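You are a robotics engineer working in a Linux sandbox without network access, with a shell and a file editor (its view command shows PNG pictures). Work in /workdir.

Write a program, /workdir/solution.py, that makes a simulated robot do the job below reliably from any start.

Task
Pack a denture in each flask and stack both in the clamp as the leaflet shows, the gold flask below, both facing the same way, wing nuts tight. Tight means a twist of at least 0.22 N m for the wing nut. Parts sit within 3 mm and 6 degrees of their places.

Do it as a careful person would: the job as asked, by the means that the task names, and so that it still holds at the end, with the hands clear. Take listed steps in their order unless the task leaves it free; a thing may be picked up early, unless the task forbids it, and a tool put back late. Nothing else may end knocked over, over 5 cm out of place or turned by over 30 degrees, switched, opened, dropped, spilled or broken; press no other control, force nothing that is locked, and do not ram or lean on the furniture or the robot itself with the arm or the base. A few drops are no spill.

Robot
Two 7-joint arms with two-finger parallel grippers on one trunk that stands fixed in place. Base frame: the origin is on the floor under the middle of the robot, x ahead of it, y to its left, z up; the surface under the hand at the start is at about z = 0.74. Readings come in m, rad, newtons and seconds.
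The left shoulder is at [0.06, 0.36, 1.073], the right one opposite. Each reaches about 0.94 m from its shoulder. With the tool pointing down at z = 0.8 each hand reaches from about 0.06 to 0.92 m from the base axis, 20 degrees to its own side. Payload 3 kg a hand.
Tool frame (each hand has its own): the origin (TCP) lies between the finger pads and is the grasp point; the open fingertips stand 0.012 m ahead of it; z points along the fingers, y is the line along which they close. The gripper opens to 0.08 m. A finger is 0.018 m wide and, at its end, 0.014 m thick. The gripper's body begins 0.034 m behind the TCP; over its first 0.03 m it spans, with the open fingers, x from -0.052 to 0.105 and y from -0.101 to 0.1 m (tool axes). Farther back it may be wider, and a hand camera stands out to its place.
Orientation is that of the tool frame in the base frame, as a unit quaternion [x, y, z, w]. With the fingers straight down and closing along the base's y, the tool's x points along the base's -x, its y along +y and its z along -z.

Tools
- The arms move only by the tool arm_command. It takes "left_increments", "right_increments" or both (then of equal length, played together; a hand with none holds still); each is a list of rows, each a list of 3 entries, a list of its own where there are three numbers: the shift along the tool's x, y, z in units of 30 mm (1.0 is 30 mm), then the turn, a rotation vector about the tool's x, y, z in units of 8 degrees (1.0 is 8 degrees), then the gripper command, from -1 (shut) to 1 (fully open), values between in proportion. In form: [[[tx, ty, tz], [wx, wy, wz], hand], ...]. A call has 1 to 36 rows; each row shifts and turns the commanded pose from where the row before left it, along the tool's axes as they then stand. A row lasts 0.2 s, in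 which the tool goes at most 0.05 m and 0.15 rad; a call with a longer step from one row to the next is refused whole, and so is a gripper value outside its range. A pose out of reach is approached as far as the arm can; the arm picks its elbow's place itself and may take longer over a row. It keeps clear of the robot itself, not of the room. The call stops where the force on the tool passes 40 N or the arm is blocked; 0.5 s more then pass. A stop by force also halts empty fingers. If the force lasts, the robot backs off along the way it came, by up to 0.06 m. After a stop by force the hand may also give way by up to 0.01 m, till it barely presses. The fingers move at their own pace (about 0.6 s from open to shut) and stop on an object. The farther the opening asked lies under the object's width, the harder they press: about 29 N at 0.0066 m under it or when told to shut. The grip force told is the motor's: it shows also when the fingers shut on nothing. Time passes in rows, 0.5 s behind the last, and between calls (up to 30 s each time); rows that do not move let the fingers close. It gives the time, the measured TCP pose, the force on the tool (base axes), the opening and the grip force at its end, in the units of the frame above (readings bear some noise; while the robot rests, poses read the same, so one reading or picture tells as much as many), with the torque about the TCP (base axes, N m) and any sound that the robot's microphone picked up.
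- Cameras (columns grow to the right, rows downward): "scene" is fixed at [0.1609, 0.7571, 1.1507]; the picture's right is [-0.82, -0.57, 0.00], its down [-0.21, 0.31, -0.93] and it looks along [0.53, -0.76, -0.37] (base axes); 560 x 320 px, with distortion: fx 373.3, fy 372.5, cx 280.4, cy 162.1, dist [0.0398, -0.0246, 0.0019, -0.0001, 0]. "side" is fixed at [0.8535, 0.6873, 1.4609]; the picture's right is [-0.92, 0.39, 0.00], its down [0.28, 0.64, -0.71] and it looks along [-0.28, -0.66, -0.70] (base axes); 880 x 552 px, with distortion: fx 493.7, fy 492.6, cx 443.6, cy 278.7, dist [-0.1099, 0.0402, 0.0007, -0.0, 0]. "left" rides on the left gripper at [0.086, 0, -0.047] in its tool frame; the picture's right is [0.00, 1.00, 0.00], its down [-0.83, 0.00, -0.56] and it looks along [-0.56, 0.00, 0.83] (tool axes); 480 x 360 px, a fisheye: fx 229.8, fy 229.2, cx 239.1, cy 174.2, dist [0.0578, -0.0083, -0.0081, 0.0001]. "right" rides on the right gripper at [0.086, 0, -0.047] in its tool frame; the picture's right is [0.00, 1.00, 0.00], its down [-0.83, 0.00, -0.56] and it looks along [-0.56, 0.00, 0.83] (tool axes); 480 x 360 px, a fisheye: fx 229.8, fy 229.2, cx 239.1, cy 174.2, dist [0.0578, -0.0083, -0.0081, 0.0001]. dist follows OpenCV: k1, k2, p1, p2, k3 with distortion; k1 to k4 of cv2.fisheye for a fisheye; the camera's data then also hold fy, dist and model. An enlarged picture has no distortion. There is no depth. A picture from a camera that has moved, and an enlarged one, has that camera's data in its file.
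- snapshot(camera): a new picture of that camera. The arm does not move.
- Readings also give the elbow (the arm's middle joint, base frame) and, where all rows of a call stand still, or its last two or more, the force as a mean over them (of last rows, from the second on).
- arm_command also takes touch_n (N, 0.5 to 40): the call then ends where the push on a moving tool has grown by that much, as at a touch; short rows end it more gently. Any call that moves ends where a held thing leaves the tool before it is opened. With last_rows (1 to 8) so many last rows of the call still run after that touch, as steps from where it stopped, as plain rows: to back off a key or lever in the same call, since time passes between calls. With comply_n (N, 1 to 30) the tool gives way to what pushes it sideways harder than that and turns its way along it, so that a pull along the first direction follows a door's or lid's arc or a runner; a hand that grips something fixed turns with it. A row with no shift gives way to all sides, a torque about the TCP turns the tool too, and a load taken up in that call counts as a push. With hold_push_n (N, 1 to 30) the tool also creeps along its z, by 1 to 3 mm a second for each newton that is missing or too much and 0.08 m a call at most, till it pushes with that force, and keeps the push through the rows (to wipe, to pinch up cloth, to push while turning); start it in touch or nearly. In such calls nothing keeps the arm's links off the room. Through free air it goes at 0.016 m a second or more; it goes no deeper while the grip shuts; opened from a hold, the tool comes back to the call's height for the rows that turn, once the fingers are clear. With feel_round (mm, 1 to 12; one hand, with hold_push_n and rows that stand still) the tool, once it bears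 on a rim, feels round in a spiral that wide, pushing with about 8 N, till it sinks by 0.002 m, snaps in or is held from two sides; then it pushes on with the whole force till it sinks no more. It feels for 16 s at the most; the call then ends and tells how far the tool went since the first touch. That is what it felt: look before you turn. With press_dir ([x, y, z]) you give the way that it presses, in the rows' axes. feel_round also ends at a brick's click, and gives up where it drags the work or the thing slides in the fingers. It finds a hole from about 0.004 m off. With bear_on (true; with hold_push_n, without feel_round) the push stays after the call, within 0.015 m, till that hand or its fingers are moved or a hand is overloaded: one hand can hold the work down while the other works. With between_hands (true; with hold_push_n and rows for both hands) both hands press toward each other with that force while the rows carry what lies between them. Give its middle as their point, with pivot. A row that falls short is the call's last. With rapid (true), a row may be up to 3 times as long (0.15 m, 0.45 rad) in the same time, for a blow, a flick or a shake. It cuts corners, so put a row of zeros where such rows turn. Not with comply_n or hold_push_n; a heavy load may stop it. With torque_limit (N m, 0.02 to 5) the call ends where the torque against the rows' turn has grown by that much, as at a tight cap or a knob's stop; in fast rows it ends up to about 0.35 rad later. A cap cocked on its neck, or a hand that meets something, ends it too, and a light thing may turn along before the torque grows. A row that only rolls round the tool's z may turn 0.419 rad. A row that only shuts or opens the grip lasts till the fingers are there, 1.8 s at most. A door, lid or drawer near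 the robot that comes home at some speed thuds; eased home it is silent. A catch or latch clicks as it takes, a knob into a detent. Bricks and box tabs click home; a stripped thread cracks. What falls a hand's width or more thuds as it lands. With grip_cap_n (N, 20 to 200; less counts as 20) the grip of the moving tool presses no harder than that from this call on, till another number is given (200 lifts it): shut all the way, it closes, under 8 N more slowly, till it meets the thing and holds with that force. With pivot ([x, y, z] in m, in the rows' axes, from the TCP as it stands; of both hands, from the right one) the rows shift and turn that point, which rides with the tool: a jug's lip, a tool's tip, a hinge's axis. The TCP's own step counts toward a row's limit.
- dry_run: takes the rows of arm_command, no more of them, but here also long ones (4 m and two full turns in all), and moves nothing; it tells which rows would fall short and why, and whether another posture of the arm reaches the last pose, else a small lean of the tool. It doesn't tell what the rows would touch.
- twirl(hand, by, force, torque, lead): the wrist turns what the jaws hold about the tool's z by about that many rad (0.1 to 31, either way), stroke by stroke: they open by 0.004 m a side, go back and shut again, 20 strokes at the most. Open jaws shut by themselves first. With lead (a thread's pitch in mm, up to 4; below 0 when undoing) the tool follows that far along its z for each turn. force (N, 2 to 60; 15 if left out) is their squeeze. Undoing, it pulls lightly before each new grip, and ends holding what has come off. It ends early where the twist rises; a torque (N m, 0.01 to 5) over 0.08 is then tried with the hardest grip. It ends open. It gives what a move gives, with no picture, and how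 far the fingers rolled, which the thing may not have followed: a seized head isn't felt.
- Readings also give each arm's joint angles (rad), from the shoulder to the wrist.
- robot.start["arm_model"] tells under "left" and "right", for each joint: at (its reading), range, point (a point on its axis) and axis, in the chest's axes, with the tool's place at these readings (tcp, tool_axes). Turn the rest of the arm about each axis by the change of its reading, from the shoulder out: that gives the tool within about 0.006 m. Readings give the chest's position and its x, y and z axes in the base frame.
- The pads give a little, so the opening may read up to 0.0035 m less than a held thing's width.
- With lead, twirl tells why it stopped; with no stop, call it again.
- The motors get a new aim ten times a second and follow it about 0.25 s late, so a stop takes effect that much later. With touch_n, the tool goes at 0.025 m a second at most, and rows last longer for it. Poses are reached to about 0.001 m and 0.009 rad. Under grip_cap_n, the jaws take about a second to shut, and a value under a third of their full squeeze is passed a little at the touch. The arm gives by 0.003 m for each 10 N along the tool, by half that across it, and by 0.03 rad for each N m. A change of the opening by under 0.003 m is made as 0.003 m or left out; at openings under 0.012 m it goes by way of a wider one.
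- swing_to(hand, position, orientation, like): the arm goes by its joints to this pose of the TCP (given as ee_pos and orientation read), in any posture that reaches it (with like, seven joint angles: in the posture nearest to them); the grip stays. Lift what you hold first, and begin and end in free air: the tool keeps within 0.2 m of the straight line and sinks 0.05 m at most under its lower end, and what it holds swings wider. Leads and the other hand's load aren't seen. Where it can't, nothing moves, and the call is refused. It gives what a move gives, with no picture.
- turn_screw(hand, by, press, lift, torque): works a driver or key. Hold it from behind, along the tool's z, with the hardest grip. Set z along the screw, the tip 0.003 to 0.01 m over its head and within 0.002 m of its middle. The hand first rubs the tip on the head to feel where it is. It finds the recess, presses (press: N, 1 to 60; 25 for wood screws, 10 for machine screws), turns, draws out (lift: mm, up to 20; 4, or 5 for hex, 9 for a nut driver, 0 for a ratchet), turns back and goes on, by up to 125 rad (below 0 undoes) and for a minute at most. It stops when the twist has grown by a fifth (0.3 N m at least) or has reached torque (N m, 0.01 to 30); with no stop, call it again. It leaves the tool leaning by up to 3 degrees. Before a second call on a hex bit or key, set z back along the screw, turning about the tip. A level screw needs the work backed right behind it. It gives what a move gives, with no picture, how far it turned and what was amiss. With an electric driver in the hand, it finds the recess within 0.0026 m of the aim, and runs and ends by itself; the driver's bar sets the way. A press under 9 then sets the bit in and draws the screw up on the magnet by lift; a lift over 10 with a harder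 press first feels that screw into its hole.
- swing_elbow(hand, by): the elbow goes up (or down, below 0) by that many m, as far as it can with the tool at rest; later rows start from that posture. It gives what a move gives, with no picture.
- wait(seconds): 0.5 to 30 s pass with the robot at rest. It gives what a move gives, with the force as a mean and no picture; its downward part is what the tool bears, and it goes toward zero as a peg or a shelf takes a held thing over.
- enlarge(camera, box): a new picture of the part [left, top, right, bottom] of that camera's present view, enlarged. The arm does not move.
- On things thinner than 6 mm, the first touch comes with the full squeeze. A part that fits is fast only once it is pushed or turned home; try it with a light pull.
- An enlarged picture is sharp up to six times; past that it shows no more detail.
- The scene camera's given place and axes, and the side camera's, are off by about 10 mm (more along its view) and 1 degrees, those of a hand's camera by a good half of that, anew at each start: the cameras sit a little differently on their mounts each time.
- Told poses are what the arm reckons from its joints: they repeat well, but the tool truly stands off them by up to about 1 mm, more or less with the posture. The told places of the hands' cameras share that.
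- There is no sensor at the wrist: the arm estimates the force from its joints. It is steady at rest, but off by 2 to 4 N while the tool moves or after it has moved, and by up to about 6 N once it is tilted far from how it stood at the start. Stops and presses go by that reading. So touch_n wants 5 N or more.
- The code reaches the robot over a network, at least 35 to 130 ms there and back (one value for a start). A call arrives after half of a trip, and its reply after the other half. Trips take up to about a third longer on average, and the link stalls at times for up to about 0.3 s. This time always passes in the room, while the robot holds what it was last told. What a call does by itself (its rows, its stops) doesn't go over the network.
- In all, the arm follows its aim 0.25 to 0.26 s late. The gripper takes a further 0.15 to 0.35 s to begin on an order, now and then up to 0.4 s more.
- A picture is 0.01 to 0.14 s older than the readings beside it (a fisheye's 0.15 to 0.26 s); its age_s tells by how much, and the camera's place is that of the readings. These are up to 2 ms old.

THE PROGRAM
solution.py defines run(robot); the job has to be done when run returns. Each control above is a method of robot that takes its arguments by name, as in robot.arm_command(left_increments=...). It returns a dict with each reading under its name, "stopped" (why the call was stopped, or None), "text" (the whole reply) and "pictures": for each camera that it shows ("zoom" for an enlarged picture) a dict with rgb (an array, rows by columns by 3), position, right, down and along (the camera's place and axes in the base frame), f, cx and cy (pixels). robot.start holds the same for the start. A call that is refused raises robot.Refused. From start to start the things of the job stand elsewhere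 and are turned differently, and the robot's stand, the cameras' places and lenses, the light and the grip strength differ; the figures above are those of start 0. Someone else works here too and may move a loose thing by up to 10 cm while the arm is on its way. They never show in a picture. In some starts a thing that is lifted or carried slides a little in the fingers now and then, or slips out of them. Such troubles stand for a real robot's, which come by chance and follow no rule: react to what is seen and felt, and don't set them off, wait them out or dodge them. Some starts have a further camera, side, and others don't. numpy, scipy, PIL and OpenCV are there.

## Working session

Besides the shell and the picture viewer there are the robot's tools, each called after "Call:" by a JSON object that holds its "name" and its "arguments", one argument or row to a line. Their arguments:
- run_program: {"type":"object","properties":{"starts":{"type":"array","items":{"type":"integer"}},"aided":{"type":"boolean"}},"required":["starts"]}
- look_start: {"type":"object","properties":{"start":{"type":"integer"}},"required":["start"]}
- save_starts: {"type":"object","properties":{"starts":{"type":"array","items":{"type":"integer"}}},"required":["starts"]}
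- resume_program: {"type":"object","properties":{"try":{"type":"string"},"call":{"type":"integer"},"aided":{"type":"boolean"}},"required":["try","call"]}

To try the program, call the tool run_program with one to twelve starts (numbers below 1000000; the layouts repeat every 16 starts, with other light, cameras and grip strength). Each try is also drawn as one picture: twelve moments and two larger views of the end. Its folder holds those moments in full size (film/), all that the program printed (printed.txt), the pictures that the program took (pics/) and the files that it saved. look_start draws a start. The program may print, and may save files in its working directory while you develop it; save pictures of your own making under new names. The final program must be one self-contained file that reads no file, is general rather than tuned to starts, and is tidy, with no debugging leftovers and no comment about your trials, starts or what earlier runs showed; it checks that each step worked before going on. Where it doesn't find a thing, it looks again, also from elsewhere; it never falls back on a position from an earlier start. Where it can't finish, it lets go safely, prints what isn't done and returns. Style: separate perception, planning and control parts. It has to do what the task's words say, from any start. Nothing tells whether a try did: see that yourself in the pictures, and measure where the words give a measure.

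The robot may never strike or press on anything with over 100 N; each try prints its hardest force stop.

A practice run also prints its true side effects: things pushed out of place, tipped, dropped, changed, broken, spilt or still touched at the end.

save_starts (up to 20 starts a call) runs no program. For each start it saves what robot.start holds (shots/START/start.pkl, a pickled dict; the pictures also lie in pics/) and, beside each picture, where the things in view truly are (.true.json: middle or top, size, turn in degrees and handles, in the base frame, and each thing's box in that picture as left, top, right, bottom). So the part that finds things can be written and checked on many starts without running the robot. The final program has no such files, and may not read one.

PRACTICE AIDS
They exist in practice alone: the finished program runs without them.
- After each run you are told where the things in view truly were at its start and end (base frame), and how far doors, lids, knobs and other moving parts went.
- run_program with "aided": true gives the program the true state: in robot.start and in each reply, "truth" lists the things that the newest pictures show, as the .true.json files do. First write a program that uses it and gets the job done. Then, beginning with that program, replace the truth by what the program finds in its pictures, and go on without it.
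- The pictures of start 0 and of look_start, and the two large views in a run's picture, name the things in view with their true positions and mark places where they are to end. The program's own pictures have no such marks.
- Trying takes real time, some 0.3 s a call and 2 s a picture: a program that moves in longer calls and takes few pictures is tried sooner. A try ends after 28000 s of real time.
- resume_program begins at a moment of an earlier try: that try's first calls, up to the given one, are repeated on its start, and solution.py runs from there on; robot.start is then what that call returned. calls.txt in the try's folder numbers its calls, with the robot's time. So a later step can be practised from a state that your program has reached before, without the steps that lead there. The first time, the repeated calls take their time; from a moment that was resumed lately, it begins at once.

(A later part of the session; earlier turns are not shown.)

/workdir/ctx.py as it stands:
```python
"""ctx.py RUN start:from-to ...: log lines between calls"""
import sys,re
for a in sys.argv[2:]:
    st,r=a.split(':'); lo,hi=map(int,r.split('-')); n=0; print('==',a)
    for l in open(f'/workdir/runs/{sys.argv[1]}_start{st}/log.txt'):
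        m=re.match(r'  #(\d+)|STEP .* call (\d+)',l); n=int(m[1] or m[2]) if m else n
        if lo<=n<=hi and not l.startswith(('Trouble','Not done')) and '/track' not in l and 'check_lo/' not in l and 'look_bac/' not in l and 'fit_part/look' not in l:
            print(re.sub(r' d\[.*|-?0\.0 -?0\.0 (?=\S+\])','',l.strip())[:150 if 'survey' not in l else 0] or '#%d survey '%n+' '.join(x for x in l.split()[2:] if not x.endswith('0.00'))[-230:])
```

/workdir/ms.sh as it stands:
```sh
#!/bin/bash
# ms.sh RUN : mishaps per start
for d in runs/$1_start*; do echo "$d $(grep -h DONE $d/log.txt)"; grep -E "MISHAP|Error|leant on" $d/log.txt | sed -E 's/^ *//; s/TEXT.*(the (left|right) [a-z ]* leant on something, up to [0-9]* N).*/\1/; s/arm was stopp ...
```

Call:
{"name": "run_program", "arguments": {
  "starts": [61,63,60,54,55,57,49,50,52,56,62,51]
}}

```text
start 61: the program ran to its end; ended at 2088 s after 1307 calls; force stops 0; side effects: none; picture: runs/031_start61/film.png
truly, at the start (base frame, m): flask clamp middle [0.651, 0.022, 0.843], turned -92.0 degrees; gold flask bottom middle [0.537, 0.201, 0.756], turned -99.0 degrees; knock-out disc middle [0.84, 0.316, 0.747], turned 51.0 degrees; plaster mould middle [0.523, 0.341, 0.754], turned 112.0 degrees; upper denture middle [0.798, 0.156, 0.748], turned -82.0 degrees; gold flask top middle [0.711, 0.173, 0.758], turned -89.0 degrees; gold flask lid middle [0.7, 0.299, 0.749], turned 116.0 degrees; silver flask bottom middle [0.511, -0.171, 0.756], turned 139.0 degrees; knock-out disc middle [0.843, -0.273, 0.747], turned 75.0 degrees; plaster mould middle [0.556, -0.319, 0.754], turned 97.0 degrees; upper denture middle [0.809, -0.175, 0.748], turned 141.0 degrees; silver flask top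 middle [0.692, -0.155, 0.758], turned -119.0 degrees; silver flask lid middle [0.672, -0.363, 0.749], turned -107.0 degrees; pressure bar middle [0.747, 0.015, 0.746], turned -90.0 degrees; red spring middle [0.855, 0.081, 0.761], turned -90.0 degrees; thick washer middle [0.793, 0.081, 0.751], turned 81.0 degrees
truly, at the end (base frame, m): flask clamp middle [0.653, 0.023, 0.843], turned -92.0 degrees; gold flask bottom middle [0.653, 0.023, 0.77], turned -93.0 degrees; knock-out disc middle [0.653, 0.023, 0.769], turned 98.0 degrees; plaster mould middle [0.653, 0.023, 0.781], turned -93.0 degrees; upper denture middle [0.654, 0.023, 0.795], turned -93.0 degrees; gold flask top middle [0.653, 0.023, 0.799], turned -93.0 degrees; gold flask lid middle [0.653, 0.023, 0.82], turned -93.0 degrees; silver flask bottom middle [0.654, 0.024, 0.838], turned -93.0 degrees; knock-out disc middle [0.655, 0.024, 0.837], turned 107.0 degrees; plaster mould middle [0.654, 0.024, 0.849], turned -93.0 degrees; upper denture middle [0.655, 0.025, 0.863], turned -93.0 degrees; silver flask top middle [0.653, 0.024, 0.867], turned -93.0 degrees; silver flask lid middle [0.653, 0.024, 0.888], turned -92.0 degrees; pressure bar middle [0.653, 0.023, 0.895], turned 88.0 degrees; red spring middle [0.65, -0.038, 0.913], turned 156.0 degrees; thick washer middle [0.654, 0.085, 0.927], turned -45.0 degrees
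Both flasks are packed and clamped, and the wing nuts are tight.

start 63: the program ran to its end; ended at 2065 s after 1318 calls; force stops 0; side effects: none; picture: runs/031_start63/film.png
truly, at the start (base frame, m): flask clamp middle [0.649, 0.022, 0.843], turned -97.0 degrees; gold flask bottom middle [0.511, 0.034, 0.756], turned -59.0 degrees; knock-out disc middle [0.842, 0.222, 0.747], turned 93.0 degrees; plaster mould middle [0.459, 0.223, 0.754], turned -156.0 degrees; upper denture middle [0.591, 0.236, 0.748], turned 12.0 degrees; gold flask top middle [0.723, 0.175, 0.758], turned -93.0 degrees; gold flask lid middle [0.76, 0.31, 0.749], turned -96.0 degrees; silver flask bottom middle [0.554, -0.144, 0.756], turned -89.0 degrees; knock-out disc middle [0.805, -0.301, 0.747], turned 56.0 degrees; plaster mould middle [0.566, -0.302, 0.754], turned 107.0 degrees; upper denture middle [0.815, -0.198, 0.748], turned 87.0 degrees; silver flask top middle [0.681, -0.169, 0.758], turned -109.0 degrees; silver flask lid middle [0.692, -0.347, 0.749], turned 116.0 degrees; pressure bar middle [0.756, 0.013, 0.746], turned -91.0 degrees; red spring middle [0.783, -0.137, 0.751], turned -135.0 degrees; thick washer middle [0.885, 0.275, 0.743], turned -172.0 degrees
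truly, at the end (base frame, m): flask clamp middle [0.65, 0.023, 0.843], turned -96.0 degrees; gold flask bottom middle [0.65, 0.023, 0.77], turned -95.0 degrees; knock-out disc middle [0.65, 0.023, 0.769], turned 54.0 degrees; plaster mould middle [0.651, 0.023, 0.781], turned -95.0 degrees; upper denture middle [0.652, 0.023, 0.795], turned -95.0 degrees; gold flask top middle [0.651, 0.023, 0.799], turned -96.0 degrees; gold flask lid middle [0.651, 0.023, 0.82], turned -96.0 degrees; silver flask bottom middle [0.651, 0.023, 0.838], turned -95.0 degrees; knock-out disc middle [0.652, 0.023, 0.837], turned 81.0 degrees; plaster mould middle [0.652, 0.023, 0.849], turned -95.0 degrees; upper denture middle [0.652, 0.023, 0.863], turned -95.0 degrees; silver flask top middle [0.651, 0.023, 0.867], turned -96.0 degrees; silver flask lid middle [0.651, 0.023, 0.888], turned -96.0 degrees; pressure bar middle [0.651, 0.024, 0.895], turned 84.0 degrees; red spring middle [0.644, -0.038, 0.912], turned 32.0 degrees; thick washer middle [0.656, 0.085, 0.927], turned -16.0 degrees
Both flasks are packed and clamped, and the wing nuts are tight.

start 60: the program ran to its end; ended at 1680 s after 1053 calls; force stops 0; side effects: none; picture: runs/031_start60/film.png
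truly, at the start (base frame, m): flask clamp middle [0.607, 0.075, 0.843], turned -90.0 degrees; gold flask bottom middle [0.467, 0.249, 0.756], turned -107.0 degrees; knock-out disc middle [0.825, 0.343, 0.747], turned 96.0 degrees; plaster mould middle [0.459, 0.372, 0.754], turned 80.0 degrees; upper denture middle [0.744, 0.233, 0.748], turned -71.0 degrees; gold flask top middle [0.651, 0.223, 0.758], turned -90.0 degrees; gold flask lid middle [0.668, 0.358, 0.749], turned -91.0 degrees; silver flask bottom middle [0.402, -0.05, 0.756], turned -18.0 degrees; knock-out disc middle [0.733, -0.255, 0.747], turned -20.0 degrees; plaster mould middle [0.471, -0.219, 0.754], turned -177.0 degrees; upper denture middle [0.775, -0.148, 0.748], turned -106.0 degrees; silver flask top middle [0.572, -0.08, 0.758], turned -107.0 degrees; silver flask lid middle [0.626, -0.299, 0.749], turned -168.0 degrees; pressure bar middle [0.707, 0.07, 0.746], turned -87.0 degrees; red spring middle [0.815, 0.397, 0.751], turned 20.0 degrees; thick washer middle [0.483, 0.064, 0.743], turned -2.0 degrees
truly, at the end (base frame, m): flask clamp middle [0.607, 0.075, 0.843], turned -90.0 degrees; gold flask bottom middle [0.607, 0.075, 0.77], turned 90.0 degrees; knock-out disc middle [0.608, 0.075, 0.769], turned 71.0 degrees; plaster mould middle [0.607, 0.074, 0.781], turned 90.0 degrees; upper denture middle [0.606, 0.074, 0.795], turned 90.0 degrees; gold flask top middle [0.607, 0.075, 0.799], turned 90.0 degrees; gold flask lid middle [0.607, 0.074, 0.82], turned 89.0 degrees; silver flask bottom middle [0.608, 0.074, 0.838], turned 90.0 degrees; knock-out disc middle [0.607, 0.073, 0.837], turned -50.0 degrees; plaster mould middle [0.608, 0.074, 0.848], turned 89.0 degrees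; upper denture middle [0.607, 0.073, 0.863], turned 90.0 degrees; silver flask top middle [0.607, 0.073, 0.866], turned 90.0 degrees; silver flask lid middle [0.607, 0.074, 0.888], turned 90.0 degrees; pressure bar middle [0.607, 0.074, 0.895], turned 90.0 degrees; red spring middle [0.606, 0.012, 0.912], turned 27.0 degrees; thick washer middle [0.606, 0.012, 0.927], turned 38.0 degrees
Both flasks are packed and clamped, and the wing nuts are tight.

start 54: the program ran to its end; ended at 1690 s after 1127 calls; force stops 0; side effects: none; picture: runs/031_start54/film.png
truly, at the start (base frame, m): flask clamp middle [0.591, 0.075, 0.843], turned -92.0 degrees; gold flask bottom middle [0.453, 0.244, 0.756], turned -39.0 degrees; knock-out disc middle [0.747, 0.35, 0.747], turned 107.0 degrees; plaster mould middle [0.485, 0.382, 0.754], turned -53.0 degrees; upper denture middle [0.681, 0.216, 0.748], turned -74.0 degrees; gold flask top middle [0.457, 0.059, 0.758], turned 87.0 degrees; gold flask lid middle [0.639, 0.327, 0.749], turned 21.0 degrees; silver flask bottom middle [0.429, -0.062, 0.756], turned 12.0 degrees; knock-out disc middle [0.658, -0.366, 0.747], turned -45.0 degrees; plaster mould middle [0.503, -0.277, 0.754], turned 159.0 degrees; upper denture middle [0.586, -0.088, 0.748], turned -60.0 degrees; silver flask top middle [0.697, -0.1, 0.758], turned 73.0 degrees; silver flask lid middle [0.669, -0.219, 0.749], turned -90.0 degrees; pressure bar middle [0.702, 0.067, 0.746], turned -94.0 degrees; red spring middle [0.77, 0.232, 0.751], turned -45.0 degrees; thick washer middle [0.795, -0.023, 0.75], turned 42.0 degrees
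truly, at the end (base frame, m): flask clamp middle [0.591, 0.075, 0.843], turned -92.0 degrees; gold flask bottom middle [0.591, 0.075, 0.77], turned -92.0 degrees; knock-out disc middle [0.592, 0.076, 0.769], turned 8.0 degrees; plaster mould middle [0.592, 0.075, 0.781], turned -92.0 degrees; upper denture middle [0.593, 0.075, 0.795], turned -92.0 degrees; gold flask top middle [0.592, 0.075, 0.799], turned -91.0 degrees; gold flask lid middle [0.592, 0.075, 0.82], turned -91.0 degrees; silver flask bottom middle [0.592, 0.076, 0.838], turned -91.0 degrees; knock-out disc middle [0.592, 0.075, 0.837], turned -76.0 degrees; plaster mould middle [0.593, 0.076, 0.849], turned -91.0 degrees; upper denture middle [0.594, 0.076, 0.863], turned -91.0 degrees; silver flask top middle [0.592, 0.076, 0.867], turned -91.0 degrees; silver flask lid middle [0.592, 0.076, 0.888], turned -92.0 degrees; pressure bar middle [0.591, 0.076, 0.895], turned -92.0 degrees; red spring middle [0.593, 0.138, 0.912], turned -48.0 degrees; thick washer middle [0.593, 0.138, 0.927], turned 176.0 degrees
Both flasks are packed and clamped, and the wing nuts are tight.

start 55: the program ran to its end; ended at 1687 s after 1108 calls; force stops 0; side effects: none; picture: runs/031_start55/film.png
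truly, at the start (base frame, m): flask clamp middle [0.599, 0.012, 0.843], turned -93.0 degrees; gold flask bottom middle [0.55, 0.198, 0.756], turned -121.0 degrees; knock-out disc middle [0.577, 0.315, 0.747], turned 60.0 degrees; plaster mould middle [0.468, 0.35, 0.754], turned -126.0 degrees; upper denture middle [0.838, 0.369, 0.748], turned -99.0 degrees; gold flask top middle [0.668, 0.168, 0.758], turned -89.0 degrees; gold flask lid middle [0.677, 0.278, 0.749], turned -92.0 degrees; silver flask bottom middle [0.42, -0.068, 0.756], turned 173.0 degrees; knock-out disc middle [0.594, -0.265, 0.747], turned -13.0 degrees; plaster mould middle [0.488, -0.253, 0.754], turned -115.0 degrees; upper denture middle [0.724, -0.159, 0.748], turned 96.0 degrees; silver flask top middle [0.841, -0.334, 0.758], turned 119.0 degrees; silver flask lid middle [0.679, -0.402, 0.749], turned -50.0 degrees; pressure bar middle [0.7, -0.021, 0.746], turned -94.0 degrees; red spring middle [0.792, 0.163, 0.751], turned 126.0 degrees; thick washer middle [0.803, 0.101, 0.751], turned -136.0 degrees
truly, at the end (base frame, m): flask clamp middle [0.6, 0.013, 0.843], turned -93.0 degrees; gold flask bottom middle [0.6, 0.012, 0.77], turned 87.0 degrees; knock-out disc middle [0.6, 0.012, 0.769], turned -127.0 degrees; plaster mould middle [0.6, 0.012, 0.781], turned 87.0 degrees; upper denture middle [0.599, 0.011, 0.795], turned 87.0 degrees; gold flask top middle [0.599, 0.012, 0.799], turned 87.0 degrees; gold flask lid middle [0.599, 0.012, 0.82], turned 87.0 degrees; silver flask bottom middle [0.599, 0.012, 0.838], turned 87.0 degrees; knock-out disc middle [0.599, 0.012, 0.837], turned 15.0 degrees; plaster mould middle [0.598, 0.012, 0.849], turned 87.0 degrees; upper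 denture middle [0.597, 0.013, 0.863], turned 87.0 degrees; silver flask top middle [0.599, 0.012, 0.866], turned 87.0 degrees; silver flask lid middle [0.6, 0.012, 0.888], turned 87.0 degrees; pressure bar middle [0.6, 0.013, 0.895], turned 87.0 degrees; red spring middle [0.597, -0.049, 0.912], turned 116.0 degrees; thick washer middle [0.603, 0.074, 0.927], turned 159.0 degrees
Both flasks are packed and clamped, and the wing nuts are tight.

start 57: the program ran to its end; ended at 1955 s after 1256 calls; force stops 0; side effects: none; picture: runs/031_start57/film.png
truly, at the start (base frame, m): flask clamp middle [0.595, 0.078, 0.843], turned -91.0 degrees; gold flask bottom middle [0.483, 0.24, 0.756], turned -116.0 degrees; knock-out disc middle [0.787, 0.412, 0.747], turned -174.0 degrees; plaster mould middle [0.431, 0.37, 0.754], turned -158.0 degrees; upper denture middle [0.724, 0.206, 0.748], turned -2.0 degrees; gold flask top middle [0.609, 0.233, 0.758], turned -102.0 degrees; gold flask lid middle [0.656, 0.36, 0.749], turned -91.0 degrees; silver flask bottom middle [0.562, -0.088, 0.756], turned -83.0 degrees; knock-out disc middle [0.746, -0.233, 0.747], turned 91.0 degrees; plaster mould middle [0.505, -0.207, 0.754], turned 87.0 degrees; upper denture middle [0.43, 0.028, 0.748], turned 106.0 degrees; silver flask top middle [0.676, -0.083, 0.758], turned -97.0 degrees; silver flask lid middle [0.615, -0.212, 0.749], turned 104.0 degrees; pressure bar middle [0.692, 0.075, 0.746], turned -87.0 degrees; red spring middle [0.771, 0.353, 0.751], turned 69.0 degrees; thick washer middle [0.78, 0.134, 0.753], turned -44.0 degrees
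truly, at the end (base frame, m): flask clamp middle [0.595, 0.078, 0.843], turned -91.0 degrees; gold flask bottom middle [0.595, 0.078, 0.77], turned 89.0 degrees; knock-out disc middle [0.596, 0.078, 0.769], turned 130.0 degrees; plaster mould middle [0.595, 0.078, 0.781], turned 89.0 degrees; upper denture middle [0.594, 0.078, 0.795], turned 88.0 degrees; gold flask top middle [0.595, 0.078, 0.799], turned 88.0 degrees; gold flask lid middle [0.595, 0.078, 0.82], turned 88.0 degrees; silver flask bottom middle [0.595, 0.077, 0.838], turned 88.0 degrees; knock-out disc middle [0.595, 0.077, 0.837], turned 118.0 degrees; plaster mould middle [0.595, 0.077, 0.849], turned 88.0 degrees; upper denture middle [0.594, 0.077, 0.863], turned 89.0 degrees; silver flask top middle [0.595, 0.077, 0.867], turned 88.0 degrees; silver flask lid middle [0.595, 0.077, 0.888], turned 87.0 degrees; pressure bar middle [0.595, 0.077, 0.895], turned 89.0 degrees; red spring middle [0.594, 0.015, 0.912], turned 62.0 degrees; thick washer middle [0.594, 0.015, 0.927], turned -31.0 degrees
Both flasks are packed and clamped, and the wing nuts are tight.

start 49: the program ran to its end; ended at 1605 s after 1066 calls; force stops 0; side effects: none; picture: runs/031_start49/film.png
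truly, at the start (base frame, m): flask clamp middle [0.594, 0.011, 0.843], turned -94.0 degrees; gold flask bottom middle [0.459, 0.148, 0.756], turned -94.0 degrees; knock-out disc middle [0.783, 0.154, 0.747], turned 22.0 degrees; plaster mould middle [0.486, 0.332, 0.754], turned -72.0 degrees; upper denture middle [0.83, 0.344, 0.748], turned 9.0 degrees; gold flask top middle [0.669, 0.177, 0.758], turned -90.0 degrees; gold flask lid middle [0.656, 0.294, 0.749], turned 168.0 degrees; silver flask bottom middle [0.438, 0.024, 0.756], turned -67.0 degrees; knock-out disc middle [0.606, -0.211, 0.747], turned -130.0 degrees; plaster mould middle [0.451, -0.135, 0.754], turned -82.0 degrees; upper denture middle [0.762, -0.154, 0.748], turned 170.0 degrees; silver flask top middle [0.485, -0.298, 0.758], turned -101.0 degrees; silver flask lid middle [0.734, -0.402, 0.749], turned -91.0 degrees; pressure bar middle [0.697, 0.015, 0.746], turned -90.0 degrees; red spring middle [0.521, -0.121, 0.751], turned -159.0 degrees; thick washer middle [0.523, -0.195, 0.743], turned -50.0 degrees
truly, at the end (base frame, m): flask clamp middle [0.594, 0.011, 0.843], turned -94.0 degrees; gold flask bottom middle [0.594, 0.011, 0.77], turned -93.0 degrees; knock-out disc middle [0.594, 0.012, 0.769], turned -113.0 degrees; plaster mould middle [0.594, 0.011, 0.781], turned -93.0 degrees; upper denture middle [0.594, 0.011, 0.795], turned -93.0 degrees; gold flask top middle [0.594, 0.011, 0.799], turned -94.0 degrees; gold flask lid middle [0.595, 0.012, 0.82], turned -94.0 degrees; silver flask bottom middle [0.595, 0.012, 0.838], turned -94.0 degrees; knock-out disc middle [0.594, 0.013, 0.837], turned -168.0 degrees; plaster mould middle [0.594, 0.012, 0.849], turned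 -94.0 degrees; upper denture middle [0.595, 0.013, 0.863], turned -94.0 degrees; silver flask top middle [0.594, 0.013, 0.866], turned -94.0 degrees; silver flask lid middle [0.594, 0.012, 0.888], turned -93.0 degrees; pressure bar middle [0.594, 0.012, 0.895], turned -94.0 degrees; red spring middle [0.59, -0.05, 0.912], turned -153.0 degrees; thick washer middle [0.59, -0.05, 0.927], turned -163.0 degrees
Both flasks are packed and clamped, and the wing nuts are tight.

start 50: the program ran to its end; ended at 2151 s after 1417 calls; force stops 0; side effects: none; picture: runs/031_start50/film.png
truly, at the start (base frame, m): flask clamp middle [0.494, 0.014, 0.843], turned 171.0 degrees; gold flask bottom middle [0.449, 0.182, 0.756], turned -87.0 degrees; knock-out disc middle [0.77, 0.287, 0.747], turned -113.0 degrees; plaster mould middle [0.45, 0.402, 0.754], turned -39.0 degrees; upper denture middle [0.768, 0.211, 0.748], turned 1.0 degrees; gold flask top middle [0.6, 0.239, 0.758], turned -93.0 degrees; gold flask lid middle [0.676, 0.361, 0.749], turned -85.0 degrees; silver flask bottom middle [0.422, -0.127, 0.756], turned -46.0 degrees; knock-out disc middle [0.588, -0.144, 0.747], turned 178.0 degrees; plaster mould middle [0.552, -0.251, 0.754], turned -112.0 degrees; upper denture middle [0.77, -0.112, 0.748], turned -101.0 degrees; silver flask top middle [0.675, -0.093, 0.758], turned -98.0 degrees; silver flask lid middle [0.757, -0.311, 0.749], turned 159.0 degrees; pressure bar middle [0.697, 0.065, 0.746], turned -90.0 degrees; red spring middle [0.784, 0.342, 0.751], turned -9.0 degrees; thick washer middle [0.748, 0.277, 0.747], turned 169.0 degrees
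truly, at the end (base frame, m): flask clamp middle [0.494, 0.014, 0.843], turned 171.0 degrees; gold flask bottom middle [0.494, 0.014, 0.77], turned -9.0 degrees; knock-out disc middle [0.493, 0.014, 0.769], turned 62.0 degrees; plaster mould middle [0.494, 0.014, 0.781], turned -9.0 degrees; upper denture middle [0.494, 0.015, 0.795], turned -9.0 degrees; gold flask top middle [0.494, 0.014, 0.799], turned -10.0 degrees; gold flask lid middle [0.495, 0.015, 0.82], turned -10.0 degrees; silver flask bottom middle [0.495, 0.015, 0.838], turned -10.0 degrees; knock-out disc middle [0.495, 0.015, 0.837], turned -131.0 degrees; plaster mould middle [0.495, 0.015, 0.849], turned -10.0 degrees; upper denture middle [0.495, 0.016, 0.863], turned -10.0 degrees; silver flask top middle [0.494, 0.014, 0.867], turned -10.0 degrees; silver flask lid middle [0.494, 0.014, 0.888], turned -10.0 degrees; pressure bar middle [0.494, 0.014, 0.895], turned 171.0 degrees; red spring middle [0.555, 0.005, 0.912], turned -6.0 degrees; thick washer middle [0.555, 0.004, 0.927], turned 171.0 degrees
Both flasks are packed and clamped, and the wing nuts are tight.

start 52: the program ran to its end; ended at 1917 s after 1231 calls; force stops 0; side effects: none; picture: runs/031_start52/film.png
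truly, at the start (base frame, m): flask clamp middle [0.609, 0.057, 0.843], turned -90.0 degrees; gold flask bottom middle [0.429, 0.184, 0.756], turned 75.0 degrees; knock-out disc middle [0.781, 0.338, 0.747], turned 115.0 degrees; plaster mould middle [0.398, 0.322, 0.754], turned -36.0 degrees; upper denture middle [0.551, 0.323, 0.748], turned -20.0 degrees; gold flask top middle [0.742, 0.23, 0.758], turned -76.0 degrees; gold flask lid middle [0.684, 0.362, 0.749], turned -85.0 degrees; silver flask bottom middle [0.556, -0.14, 0.756], turned 168.0 degrees; knock-out disc middle [0.773, -0.19, 0.747], turned -80.0 degrees; plaster mould middle [0.521, -0.277, 0.754], turned -131.0 degrees; upper denture middle [0.625, -0.322, 0.748], turned 84.0 degrees; silver flask top middle [0.675, -0.104, 0.758], turned -91.0 degrees; silver flask lid middle [0.669, -0.219, 0.749], turned -90.0 degrees; pressure bar middle [0.704, 0.05, 0.746], turned -92.0 degrees; red spring middle [0.777, 0.417, 0.751], turned -71.0 degrees; thick washer middle [0.79, -0.175, 0.747], turned 130.0 degrees
truly, at the end (base frame, m): flask clamp middle [0.61, 0.057, 0.843], turned -89.0 degrees; gold flask bottom middle [0.61, 0.057, 0.77], turned 90.0 degrees; knock-out disc middle [0.61, 0.058, 0.769], turned 80.0 degrees; plaster mould middle [0.61, 0.057, 0.781], turned 90.0 degrees; upper denture middle [0.61, 0.057, 0.795], turned 90.0 degrees; gold flask top middle [0.61, 0.057, 0.799], turned 90.0 degrees; gold flask lid middle [0.61, 0.057, 0.82], turned 90.0 degrees; silver flask bottom middle [0.609, 0.057, 0.838], turned 90.0 degrees; knock-out disc middle [0.61, 0.057, 0.837], turned 12.0 degrees; plaster mould middle [0.609, 0.058, 0.848], turned 90.0 degrees; upper denture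 middle [0.609, 0.058, 0.863], turned 90.0 degrees; silver flask top middle [0.61, 0.057, 0.866], turned 90.0 degrees; silver flask lid middle [0.609, 0.057, 0.888], turned 90.0 degrees; pressure bar middle [0.609, 0.058, 0.895], turned -90.0 degrees; red spring middle [0.61, -0.004, 0.912], turned -62.0 degrees; thick washer middle [0.609, 0.119, 0.927], turned 31.0 degrees
Both flasks are packed and clamped, and the wing nuts are tight.

start 56: the program ran to its end; ended at 1654 s after 1076 calls; force stops 0; side effects: none; picture: runs/031_start56/film.png
truly, at the start (base frame, m): flask clamp middle [0.577, -0.002, 0.843], turned 1.0 degrees; gold flask bottom middle [0.527, 0.143, 0.756], turned -91.0 degrees; knock-out disc middle [0.827, 0.234, 0.747], turned -110.0 degrees; plaster mould middle [0.575, 0.276, 0.754], turned -162.0 degrees; upper denture middle [0.826, 0.161, 0.748], turned -99.0 degrees; gold flask top middle [0.682, 0.14, 0.758], turned -91.0 degrees; gold flask lid middle [0.735, 0.258, 0.749], turned -88.0 degrees; silver flask bottom middle [0.473, -0.14, 0.756], turned 44.0 degrees; knock-out disc middle [0.722, -0.355, 0.747], turned -90.0 degrees; plaster mould middle [0.52, -0.31, 0.754], turned -28.0 degrees; upper denture middle [0.846, -0.193, 0.748], turned -98.0 degrees; silver flask top middle [0.71, -0.185, 0.758], turned 171.0 degrees; silver flask lid middle [0.827, -0.413, 0.749], turned 42.0 degrees; pressure bar middle [0.732, -0.032, 0.746], turned -104.0 degrees; red spring middle [0.817, -0.1, 0.761], turned -60.0 degrees; thick washer middle [0.573, -0.119, 0.743], turned 71.0 degrees
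truly, at the end (base frame, m): flask clamp middle [0.577, -0.002, 0.843], turned 1.0 degrees; gold flask bottom middle [0.577, -0.003, 0.77], turned -179.0 degrees; knock-out disc middle [0.577, -0.003, 0.769], turned -21.0 degrees; plaster mould middle [0.577, -0.003, 0.781], turned -179.0 degrees; upper denture middle [0.577, -0.004, 0.795], turned -179.0 degrees; gold flask top middle [0.577, -0.003, 0.799], turned -179.0 degrees; gold flask lid middle [0.578, -0.003, 0.82], turned -179.0 degrees; silver flask bottom middle [0.578, -0.003, 0.838], turned -179.0 degrees; knock-out disc middle [0.578, -0.003, 0.837], turned 150.0 degrees; plaster mould middle [0.578, -0.003, 0.849], turned -179.0 degrees; upper denture middle [0.578, -0.004, 0.863], turned -179.0 degrees; silver flask top middle [0.578, -0.003, 0.867], turned -179.0 degrees; silver flask lid middle [0.578, -0.003, 0.888], turned -179.0 degrees; pressure bar middle [0.577, -0.002, 0.895], turned 1.0 degrees; red spring middle [0.638, -0.002, 0.912], turned 72.0 degrees; thick washer middle [0.514, -0.003, 0.927], turned 148.0 degrees
Both flasks are packed and clamped, and the wing nuts are tight.

start 62: the program ran to its end; ended at 1443 s after 953 calls; force stops 0; side effects: none; picture: runs/031_start62/film.png
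truly, at the start (base frame, m): flask clamp middle [0.569, 0.105, 0.843], turned 3.0 degrees; gold flask bottom middle [0.523, 0.227, 0.756], turned -85.0 degrees; knock-out disc middle [0.873, 0.378, 0.747], turned 29.0 degrees; plaster mould middle [0.335, 0.219, 0.754], turned -59.0 degrees; upper denture middle [0.782, 0.262, 0.748], turned 84.0 degrees; gold flask top middle [0.669, 0.227, 0.758], turned -90.0 degrees; gold flask lid middle [0.588, 0.362, 0.749], turned 99.0 degrees; silver flask bottom middle [0.515, -0.097, 0.756], turned 66.0 degrees; knock-out disc middle [0.862, -0.194, 0.747], turned -107.0 degrees; plaster mould middle [0.508, -0.254, 0.754], turned -136.0 degrees; upper denture middle [0.794, -0.073, 0.748], turned -88.0 degrees; silver flask top middle [0.67, -0.137, 0.758], turned -103.0 degrees; silver flask lid middle [0.684, -0.286, 0.749], turned -56.0 degrees; pressure bar middle [0.702, 0.024, 0.746], turned -88.0 degrees; red spring middle [0.76, 0.196, 0.751], turned -78.0 degrees; thick washer middle [0.779, 0.087, 0.753], turned -39.0 degrees
truly, at the end (base frame, m): flask clamp middle [0.57, 0.105, 0.843], turned 3.0 degrees; gold flask bottom middle [0.57, 0.105, 0.77], turned 4.0 degrees; knock-out disc middle [0.57, 0.105, 0.769], turned -170.0 degrees; plaster mould middle [0.57, 0.105, 0.781], turned 4.0 degrees; upper denture middle [0.57, 0.106, 0.795], turned 4.0 degrees; gold flask top middle [0.57, 0.105, 0.799], turned 4.0 degrees; gold flask lid middle [0.571, 0.105, 0.82], turned 4.0 degrees; silver flask bottom middle [0.571, 0.105, 0.838], turned 5.0 degrees; knock-out disc middle [0.571, 0.106, 0.837], turned 159.0 degrees; plaster mould middle [0.571, 0.105, 0.849], turned 5.0 degrees; upper denture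 middle [0.572, 0.107, 0.863], turned 5.0 degrees; silver flask top middle [0.571, 0.106, 0.867], turned 5.0 degrees; silver flask lid middle [0.57, 0.106, 0.888], turned 4.0 degrees; pressure bar middle [0.57, 0.106, 0.895], turned -177.0 degrees; red spring middle [0.508, 0.102, 0.912], turned 70.0 degrees; thick washer middle [0.508, 0.102, 0.927], turned 153.0 degrees
Both flasks are packed and clamped, and the wing nuts are tight.

start 51: the program ran to its end; ended at 1754 s after 1155 calls; force stops 0; side effects: none; picture: runs/031_start51/film.png
truly, at the start (base frame, m): flask clamp middle [0.511, 0.094, 0.843], turned -4.0 degrees; gold flask bottom middle [0.393, 0.23, 0.756], turned -30.0 degrees; knock-out disc middle [0.794, 0.323, 0.747], turned -10.0 degrees; plaster mould middle [0.566, 0.397, 0.754], turned 64.0 degrees; upper denture middle [0.799, 0.225, 0.748], turned -89.0 degrees; gold flask top middle [0.668, 0.228, 0.758], turned -87.0 degrees; gold flask lid middle [0.544, 0.254, 0.749], turned 49.0 degrees; silver flask bottom middle [0.503, -0.066, 0.756], turned 110.0 degrees; knock-out disc middle [0.525, -0.298, 0.747], turned 123.0 degrees; plaster mould middle [0.384, -0.238, 0.754], turned 39.0 degrees; upper denture middle [0.791, -0.148, 0.748], turned -21.0 degrees; silver flask top middle [0.661, -0.102, 0.758], turned -103.0 degrees; silver flask lid middle [0.679, -0.265, 0.749], turned -100.0 degrees; pressure bar middle [0.697, 0.065, 0.746], turned -90.0 degrees; red spring middle [0.617, -0.016, 0.751], turned 33.0 degrees; thick washer middle [0.665, 0.325, 0.743], turned 107.0 degrees
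truly, at the end (base frame, m): flask clamp middle [0.512, 0.093, 0.843], turned -5.0 degrees; gold flask bottom middle [0.512, 0.093, 0.77], turned -4.0 degrees; knock-out disc middle [0.512, 0.093, 0.769], turned 74.0 degrees; plaster mould middle [0.512, 0.093, 0.781], turned -5.0 degrees; upper denture middle [0.512, 0.093, 0.795], turned -5.0 degrees; gold flask top middle [0.512, 0.092, 0.799], turned -4.0 degrees; gold flask lid middle [0.513, 0.092, 0.82], turned -4.0 degrees; silver flask bottom middle [0.513, 0.092, 0.838], turned -4.0 degrees; knock-out disc middle [0.514, 0.092, 0.837], turned -121.0 degrees; plaster mould middle [0.513, 0.092, 0.849], turned -4.0 degrees; upper denture middle [0.514, 0.093, 0.863], turned -4.0 degrees; silver flask top middle [0.513, 0.092, 0.866], turned -5.0 degrees; silver flask lid middle [0.512, 0.092, 0.888], turned -5.0 degrees; pressure bar middle [0.512, 0.093, 0.895], turned -5.0 degrees; red spring middle [0.45, 0.098, 0.912], turned 28.0 degrees; thick washer middle [0.573, 0.088, 0.927], turned 103.0 degrees
Both flasks are packed and clamped, and the wing nuts are tight.
```

```bash
cd /workdir; ./ms.sh 031
```

```text
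runs/031_start49 DONE t=1600 cpu=160 mishaps 1
   the flask top isn't where it was: #274
runs/031_start50 DONE t=2147 cpu=375 mishaps 6
   the washer isn't where it was: #134
   the flask lid slipped out of the fingers: #304 #399 #528
   the denture slipped out of the fingers: #766
   the flask lid slipped out of the fingers: #861
runs/031_start51 DONE t=1751 cpu=222 mishaps 1
   the plaster mould isn't where it was: #165
runs/031_start52 DONE t=1913 cpu=266 mishaps 2
   the flask top isn't where it was: #450
   no washer in sight: #796
runs/031_start54 DONE t=1685 cpu=202 mishaps 1
   the spring isn't where it was: #581
runs/031_start55 DONE t=1683 cpu=223 mishaps 1
   no way to take the pressure bar: #485
runs/031_start56 DONE t=1651 cpu=131 mishaps 1
   the spring isn't where it was: #604
runs/031_start57 DONE t=1950 cpu=253 mishaps 3
   the flask top slipped out of the fingers: #260
   the denture slipped out of the fingers: #442
   the denture sits badly in the fingers: #545
runs/031_start60 DONE t=1676 cpu=150 mishaps 0
runs/031_start61 DONE t=2084 cpu=412 mishaps 2
   the denture isn't where it was: #192
   no washer in sight: #819
runs/031_start62 DONE t=1439 cpu=121 mishaps 0
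runs/031_start63 DONE t=2060 cpu=338 mishaps 5
   the flask lid slipped out of the fingers: #267 #288
   something is in the way of the left hand: #376
   the flask bottom slipped out of the fingers: #529
   the flask lid slipped out of the fingers: #732
```

View /workdir/runs/031_start61/film.png

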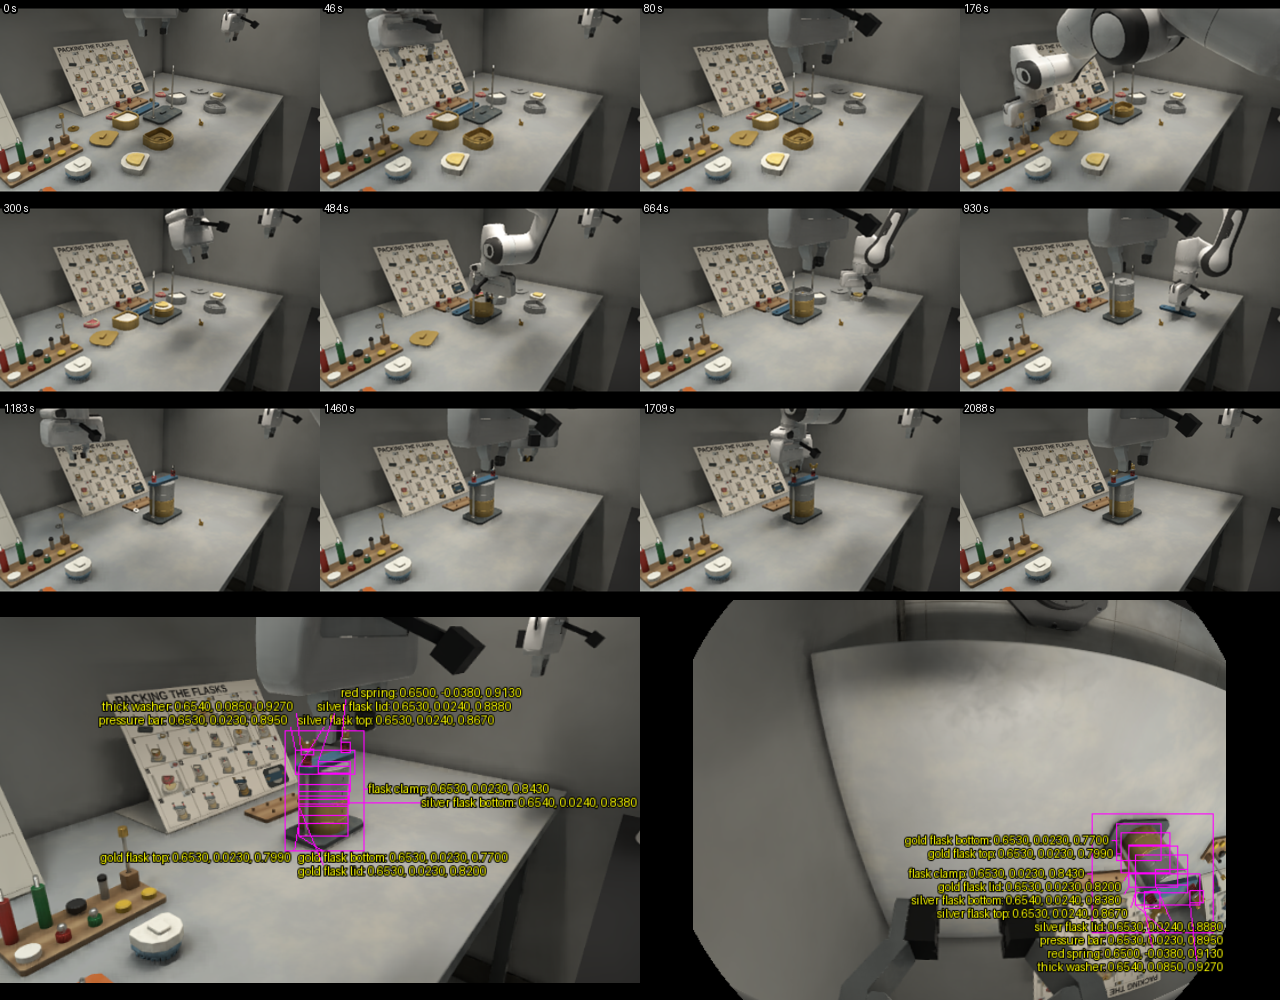

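```bash
cd /workdir && for d in runs/031_start* runs/028_start*; do echo -n "${d:6:2}:${d:14} N=$(grep -A6 'pick flask lid' $d/log.txt | grep 'open_to 0.0' | awk '{printf "%s/%s ",$5,$7}') slips: $(grep -E 'MISHAP.*sli(pped|d)' $d/log.txt | sed -E 's/.*the (flask |plaster )?([a-z-]*) .*sli(pped|d).*/\2/' | tr '\n' ' ')"; echo; done; python ctx.py 031 50:295-304 50:390-399 50:519-545 63:258-310 | grep -E "pick|open_to|STOP|MISHAP|=> check" | cut -c1-190
```

```text
31:49 N=32.1/32 14.3/32 14.3/32  slips: 
31:50 N=14.3/38 69.4/37 69.4/38 14.0/38 14.3/38 14.0/39 14.0/37 14.0/38  slips: lid lid lid denture lid 
31:51 N=14.0/44 14.0/45  slips: 
31:52 N=13.9/44 13.9/44  slips: 
31:54 N=14.3/24 14.3/24  slips: 
31:55 N=14.3/22 14.3/22  slips: 
31:56 N=14.4/37 14.0/38  slips: 
31:57 N=14.2/37 14.2/38  slips: top denture 
31:60 N=14.1/44 14.1/44  slips: 
31:61 N=14.0/35 14.0/35  slips: 
31:62 N=14.4/31 14.4/31  slips: 
31:63 N=14.4/25 14.4/24 14.4/25 14.4/25 32.3/25 32.3/25  slips: lid lid bottom lid 
28:32 N=14.0/39 14.0/39  slips: 
28:33 N=14.2/24 14.2/24  slips: 
28:35 N= slips: denture top 
28:36 N= slips: top 
28:37 N=14.2/28 14.2/28  slips: 
28:40 N=14.2/41 14.2/41 14.2/41  slips: bottom lid 
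28:41 N=14.3/44 14.3/44  slips: 
28:42 N=14.1/41 14.1/41  slips: 
28:43 N=14.3/36 14.3/36  slips: 
28:44 N=14.4/25 14.3/25  slips: 
28:45 N=14.3/37 14.3/36  slips: mould washer washer 
28:47 N=14.1/39 14.1/39 14.1/39  slips: denture lid 
#299 open_to 0.0 gap 14.3 N 38 F[ 0.  1. -1.] [676.4 360.5 763.8|84.8]
#302 => check_lo 0.88* 0.88 [0.4 0.1 24.1|-0.1]
#302 => check_lo 0.88* 0.88 [0.4 0.1 24.1|-0.1]
#304 STOP stopped (left hand): the held thing left the tool; the commanded pose is now the measured one
#304 MISHAP the flask lid slipped out of the fingers
#397 open_to 0.0 gap 69.4 N 37 F[-3.  0.  0.] [623.5 152.0 765.7|-0.7 0.1 41.7]
#398 STOP stopped in row 5 (left hand): the held thing left the tool; the commanded pose is now the measured one
#399 MISHAP the flask lid slipped out of the fingers
#526 open_to 0.0 gap 14.0 N 38 F[-2. -1.  1.] [389.4 -280.9 764.6|59.7]
#528 STOP stopped in row 3 (right hand): the held thing left the tool; the commanded pose is now the measured one
#528 MISHAP the flask lid slipped out of the fingers
#529 open_to 8.0 gap 8.1 N 0 F[-1.  1. -2.] [388.7 -281.2 824.9|59.7]
#265 open_to 0.0 gap 14.4 N 25 F[-1. -0.  2.] [759.0 306.2 765.4|-0.7 -5.1 -84.1]
#267 STOP stopped in row 3 (left hand): the held thing left the tool; the commanded pose is now the measured one
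#267 MISHAP the flask lid slipped out of the fingers
#268 open_to 8.0 gap 8.0 N 0 F[-2.  1. -2.] [758.3 306.3 825.5|-0.7 -5.1 -84.1]
pick flask lid [763.3 309.5 740.0|-99.4] left lean 5 cost 11.8 ((0, 0, 15.5), 90) -> [-7.9 0.0 24.5|5.0 0.0 -180.0]
#284 open_to 0.0 gap 14.4 N 24 F[-1.  0.  2.] [762.0 304.2 765.3|-1.1 -5.3 -81.0]
#287 => check_lo 0.71 0.88* [-8.0 0.1 27.4|4.1 -0.3 179.7]
#287 => check_lo 0.71 0.88* [-8.0 0.1 27.4|4.1 -0.3 179.7]
#288 STOP stopped in row 4 (left hand): the held thing left the tool; the commanded pose is now the measured one
#288 MISHAP the flask lid slipped out of the fingers
#289 open_to 8.0 gap 8.0 N 0 F[-1.  0. -0.] [761.3 303.2 955.8|-1.0 -4.9 -80.6]
```

```bash
cd /workdir && python ctx.py 031 55:480-600 52:775-800 61:790-822 57:438-546 63:365-378 | grep -vE "track|open_to|lower|check_lo/" | cut -c1-170 | uniq
```

```text
== 55:480-600
#485 fit_anyh/fit BAR 0.76 [632.2 7.7 740.4|87.1]
#485 fit_anyh/fit BAR 0.83 [633.4 7.3 744.0|-9.3 22.2 84.9]
#485 fit_anyh/fit BAR 0.86 [633.2 12.6 750.8|-8.5 -19.9 -81.4]
#485 MISHAP no way to take the pressure bar
#559 survey rd(883,145)0.49 bar(768,15)0.58 bar(714,456)0.55 bar(663,454)0.36 nut(665,394)0.40 nut(665,438)0.37 nut(863,-7)0.35 nut(864,-7)0.35 washer(815,82)0.43 washer(
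STEP 12 pressure bar call 559 t=693 cpu=128
#564 fit_anyh/fit BAR 0.59 [632.7 17.9 740.5|86.6]
#564 fit_anyh/fit BAR 0.80 [634.4 8.4 732.6|-1.4 25.3 82.8]
#564 fit_anyh/fit BAR 0.79 [631.3 15.8 756.2|9.4 -28.8 -84.6]
#569 fit_anyh/fit BAR 0.95 [699.5 -19.3 740.4|85.9]
#569 fit_anyh/fit BAR 0.88 [699.5 -19.3 751.9|0.1 -0.1 -85.9]
#585 fit_anyh/fit BAR 0.97 [692.2 -131.2 740.2|86.1]
#585 fit_anyh/fit BAR 0.90 [692.3 -130.9 752.0|-2.6 -0.6 -85.8]
pick pressure bar [692.2 -131.3 740.0|86.1] right lean 25 cost 8.9 ((30, 0, 6), 90) -> [-36.2 0.0 0.3|24.2 0.0 -180.0]
#596 => check_lo 0.86* 0.82 [-35.9 0.1 -0.2|24.2 -0.2 -179.7]
== 52:775-800
#776 fit_anyh/fit WASHER 0.04 [715.8 132.7 760.4|-0.1]
#776 fit_anyh/fit WASHER 0.07 [715.3 127.0 760.8|-0.4 54.1 0.2]
#780 fit_anyh/fit WASHER 0.13 [805.4 -5.8 755.3|-9.8]
#780 fit_anyh/fit WASHER 0.26 [818.8 9.2 761.3|54.4 -1.3 -1.1]
#784 fit_anyh/fit WASHER 0.16 [718.3 488.2 754.6|5.1]
#784 fit_anyh/fit WASHER 0.27 [720.0 486.9 755.7|-16.6 31.7 -12.6]
#788 fit_anyh/fit WASHER 0.06 [768.2 17.5 753.5|-3.3]
#788 fit_anyh/fit WASHER 0.14 [774.5 25.1 755.0|-20.9 -53.3 -135.4]
#792 fit_anyh/fit WASHER 0.38 [861.2 227.2 760.9|10.8]
#792 fit_anyh/fit WASHER 0.52 [862.1 224.9 767.0|45.7 -5.6 -2.9]
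#796 fit_anyh/fit WASHER 0.20 [922.1 210.3 762.1|-0.6]
#796 fit_anyh/fit WASHER 0.44 [913.3 210.6 762.3|49.6 0.6 2.0]
#796 MISHAP no washer in sight
== 61:790-822
#796 => check_lo 0.84* 0.84 [-5.3 0.1 13.7|32.6 -0.0 180.0]
#806 => look_bac 0.88* 0.88 0.88 [649.3 -40.5 924.3|-135.0]
STEP 16 washer call 806 t=1236 cpu=346
#811 fit_anyh/fit WASHER 0.05 [784.5 76.6 741.6|-10.8]
#811 fit_anyh/fit WASHER 0.29 [786.0 69.3 752.0|3.4 57.1 -167.6]
#815 fit_anyh/fit WASHER 0.10 [867.8 1.1 766.9|-0.1]
#815 fit_anyh/fit WASHER 0.59 [856.6 0.5 782.5|45.7 0.1 0.0]
#819 fit_anyh/fit WASHER 0.18 [775.3 395.4 749.5|3.7]
#819 fit_anyh/fit WASHER 0.49 [777.3 395.2 744.4|55.3 0.1 -0.6]
#819 MISHAP no washer in sight
== 57:438-546
#440 => check_lo 0.76* 0.77 [-1.3 4.9 13.7|0.1 0.1 -141.2]
#441 STOP stopped in row 4 (left hand): the held thing left the tool; the commanded pose is now the measured one
#441 TEXT ' 0.0, -0.0001], [0.0, 1.0, 0.0001], [0.0001, -0.0001, 1.0]]\nheard: thud\nstopped in row 4 (left hand): the held thing left the tool; the c
#442 MISHAP the denture slipped out of the fingers
#448 fit_anyh/fit DENTURE 0.11 [420.6 25.6 754.8|89.8]
#448 fit_anyh/fit DENTURE 0.14 [413.4 18.8 742.2|23.0 -7.5 -146.6]
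#448 fit_anyh/fit DENTURE 0.13 [419.3 23.4 747.2|-21.2 5.3 -87.2]
#522 survey  board(709,74)0.41 lid(682,-79)0.57 lid(881,-83)0.41 lid(690,469)0.38 lid(887,81)0.36 bar(767,67)0.56 bar(870,-45)0.56 bar(801,64)0.42 spring(757,19)0.42 spri
STEP 9 denture call 522 t=699 cpu=136
#527 fit_anyh/fit DENTURE 0.88 [527.1 204.0 739.8|51.7]
#527 fit_anyh/fit DENTURE 0.70 [527.0 203.1 747.3|-4.0 6.3 -52.4]
pick denture [527.1 204.0 740.0|51.7] left lean 0 cost 2.2 ((-3.9, 3.2, 5.5), -50.7) -> [1.0 4.9 13.7|140.7]
#539 => check_lo 0.74* 0.73 [1.7 5.0 13.3|-0.3 0.2 140.6]
#542 => check_lo 0.14* 0.13 [3.0 4.7 15.6|-0.3 0.2 144.3]
#543 => check_lo 0.14 0.13 0.76 0.81* [13.9 5.2 15.3|1.5 -2.9 136.2]
#545 MISHAP the denture sits badly in the fingers
== 63:365-378
#367 survey  lid(554,-143)0.89 lid(683,-169)0.52 bar(716,456)0.59 bar(817,17)0.54 bar(764,458)0.53 bar(852,18)0.42 nut(717,397)0.40 nut(716,440)0.40 nut(908,-8)0.36 washe
STEP 5 flask lid call 367 t=445 cpu=101
#372 fit_anyh/fit LID 0.83 [765.3 299.5 738.8|-81.5]
#372 fit_anyh/fit LID 0.83 [765.4 299.5 738.6|-0.4 0.2 -81.6]
#372 fit_anyh/fit LID 0.47 [766.7 299.3 754.3|-1.2 0.3 81.6]
pick flask lid [765.2 299.4 740.0|-81.5] left lean 0 cost 9.2 ((0, 0, 15.5), 90) -> [0.0 0.0 25.7|0.0]
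#376 MISHAP something is in the way of the left hand
```

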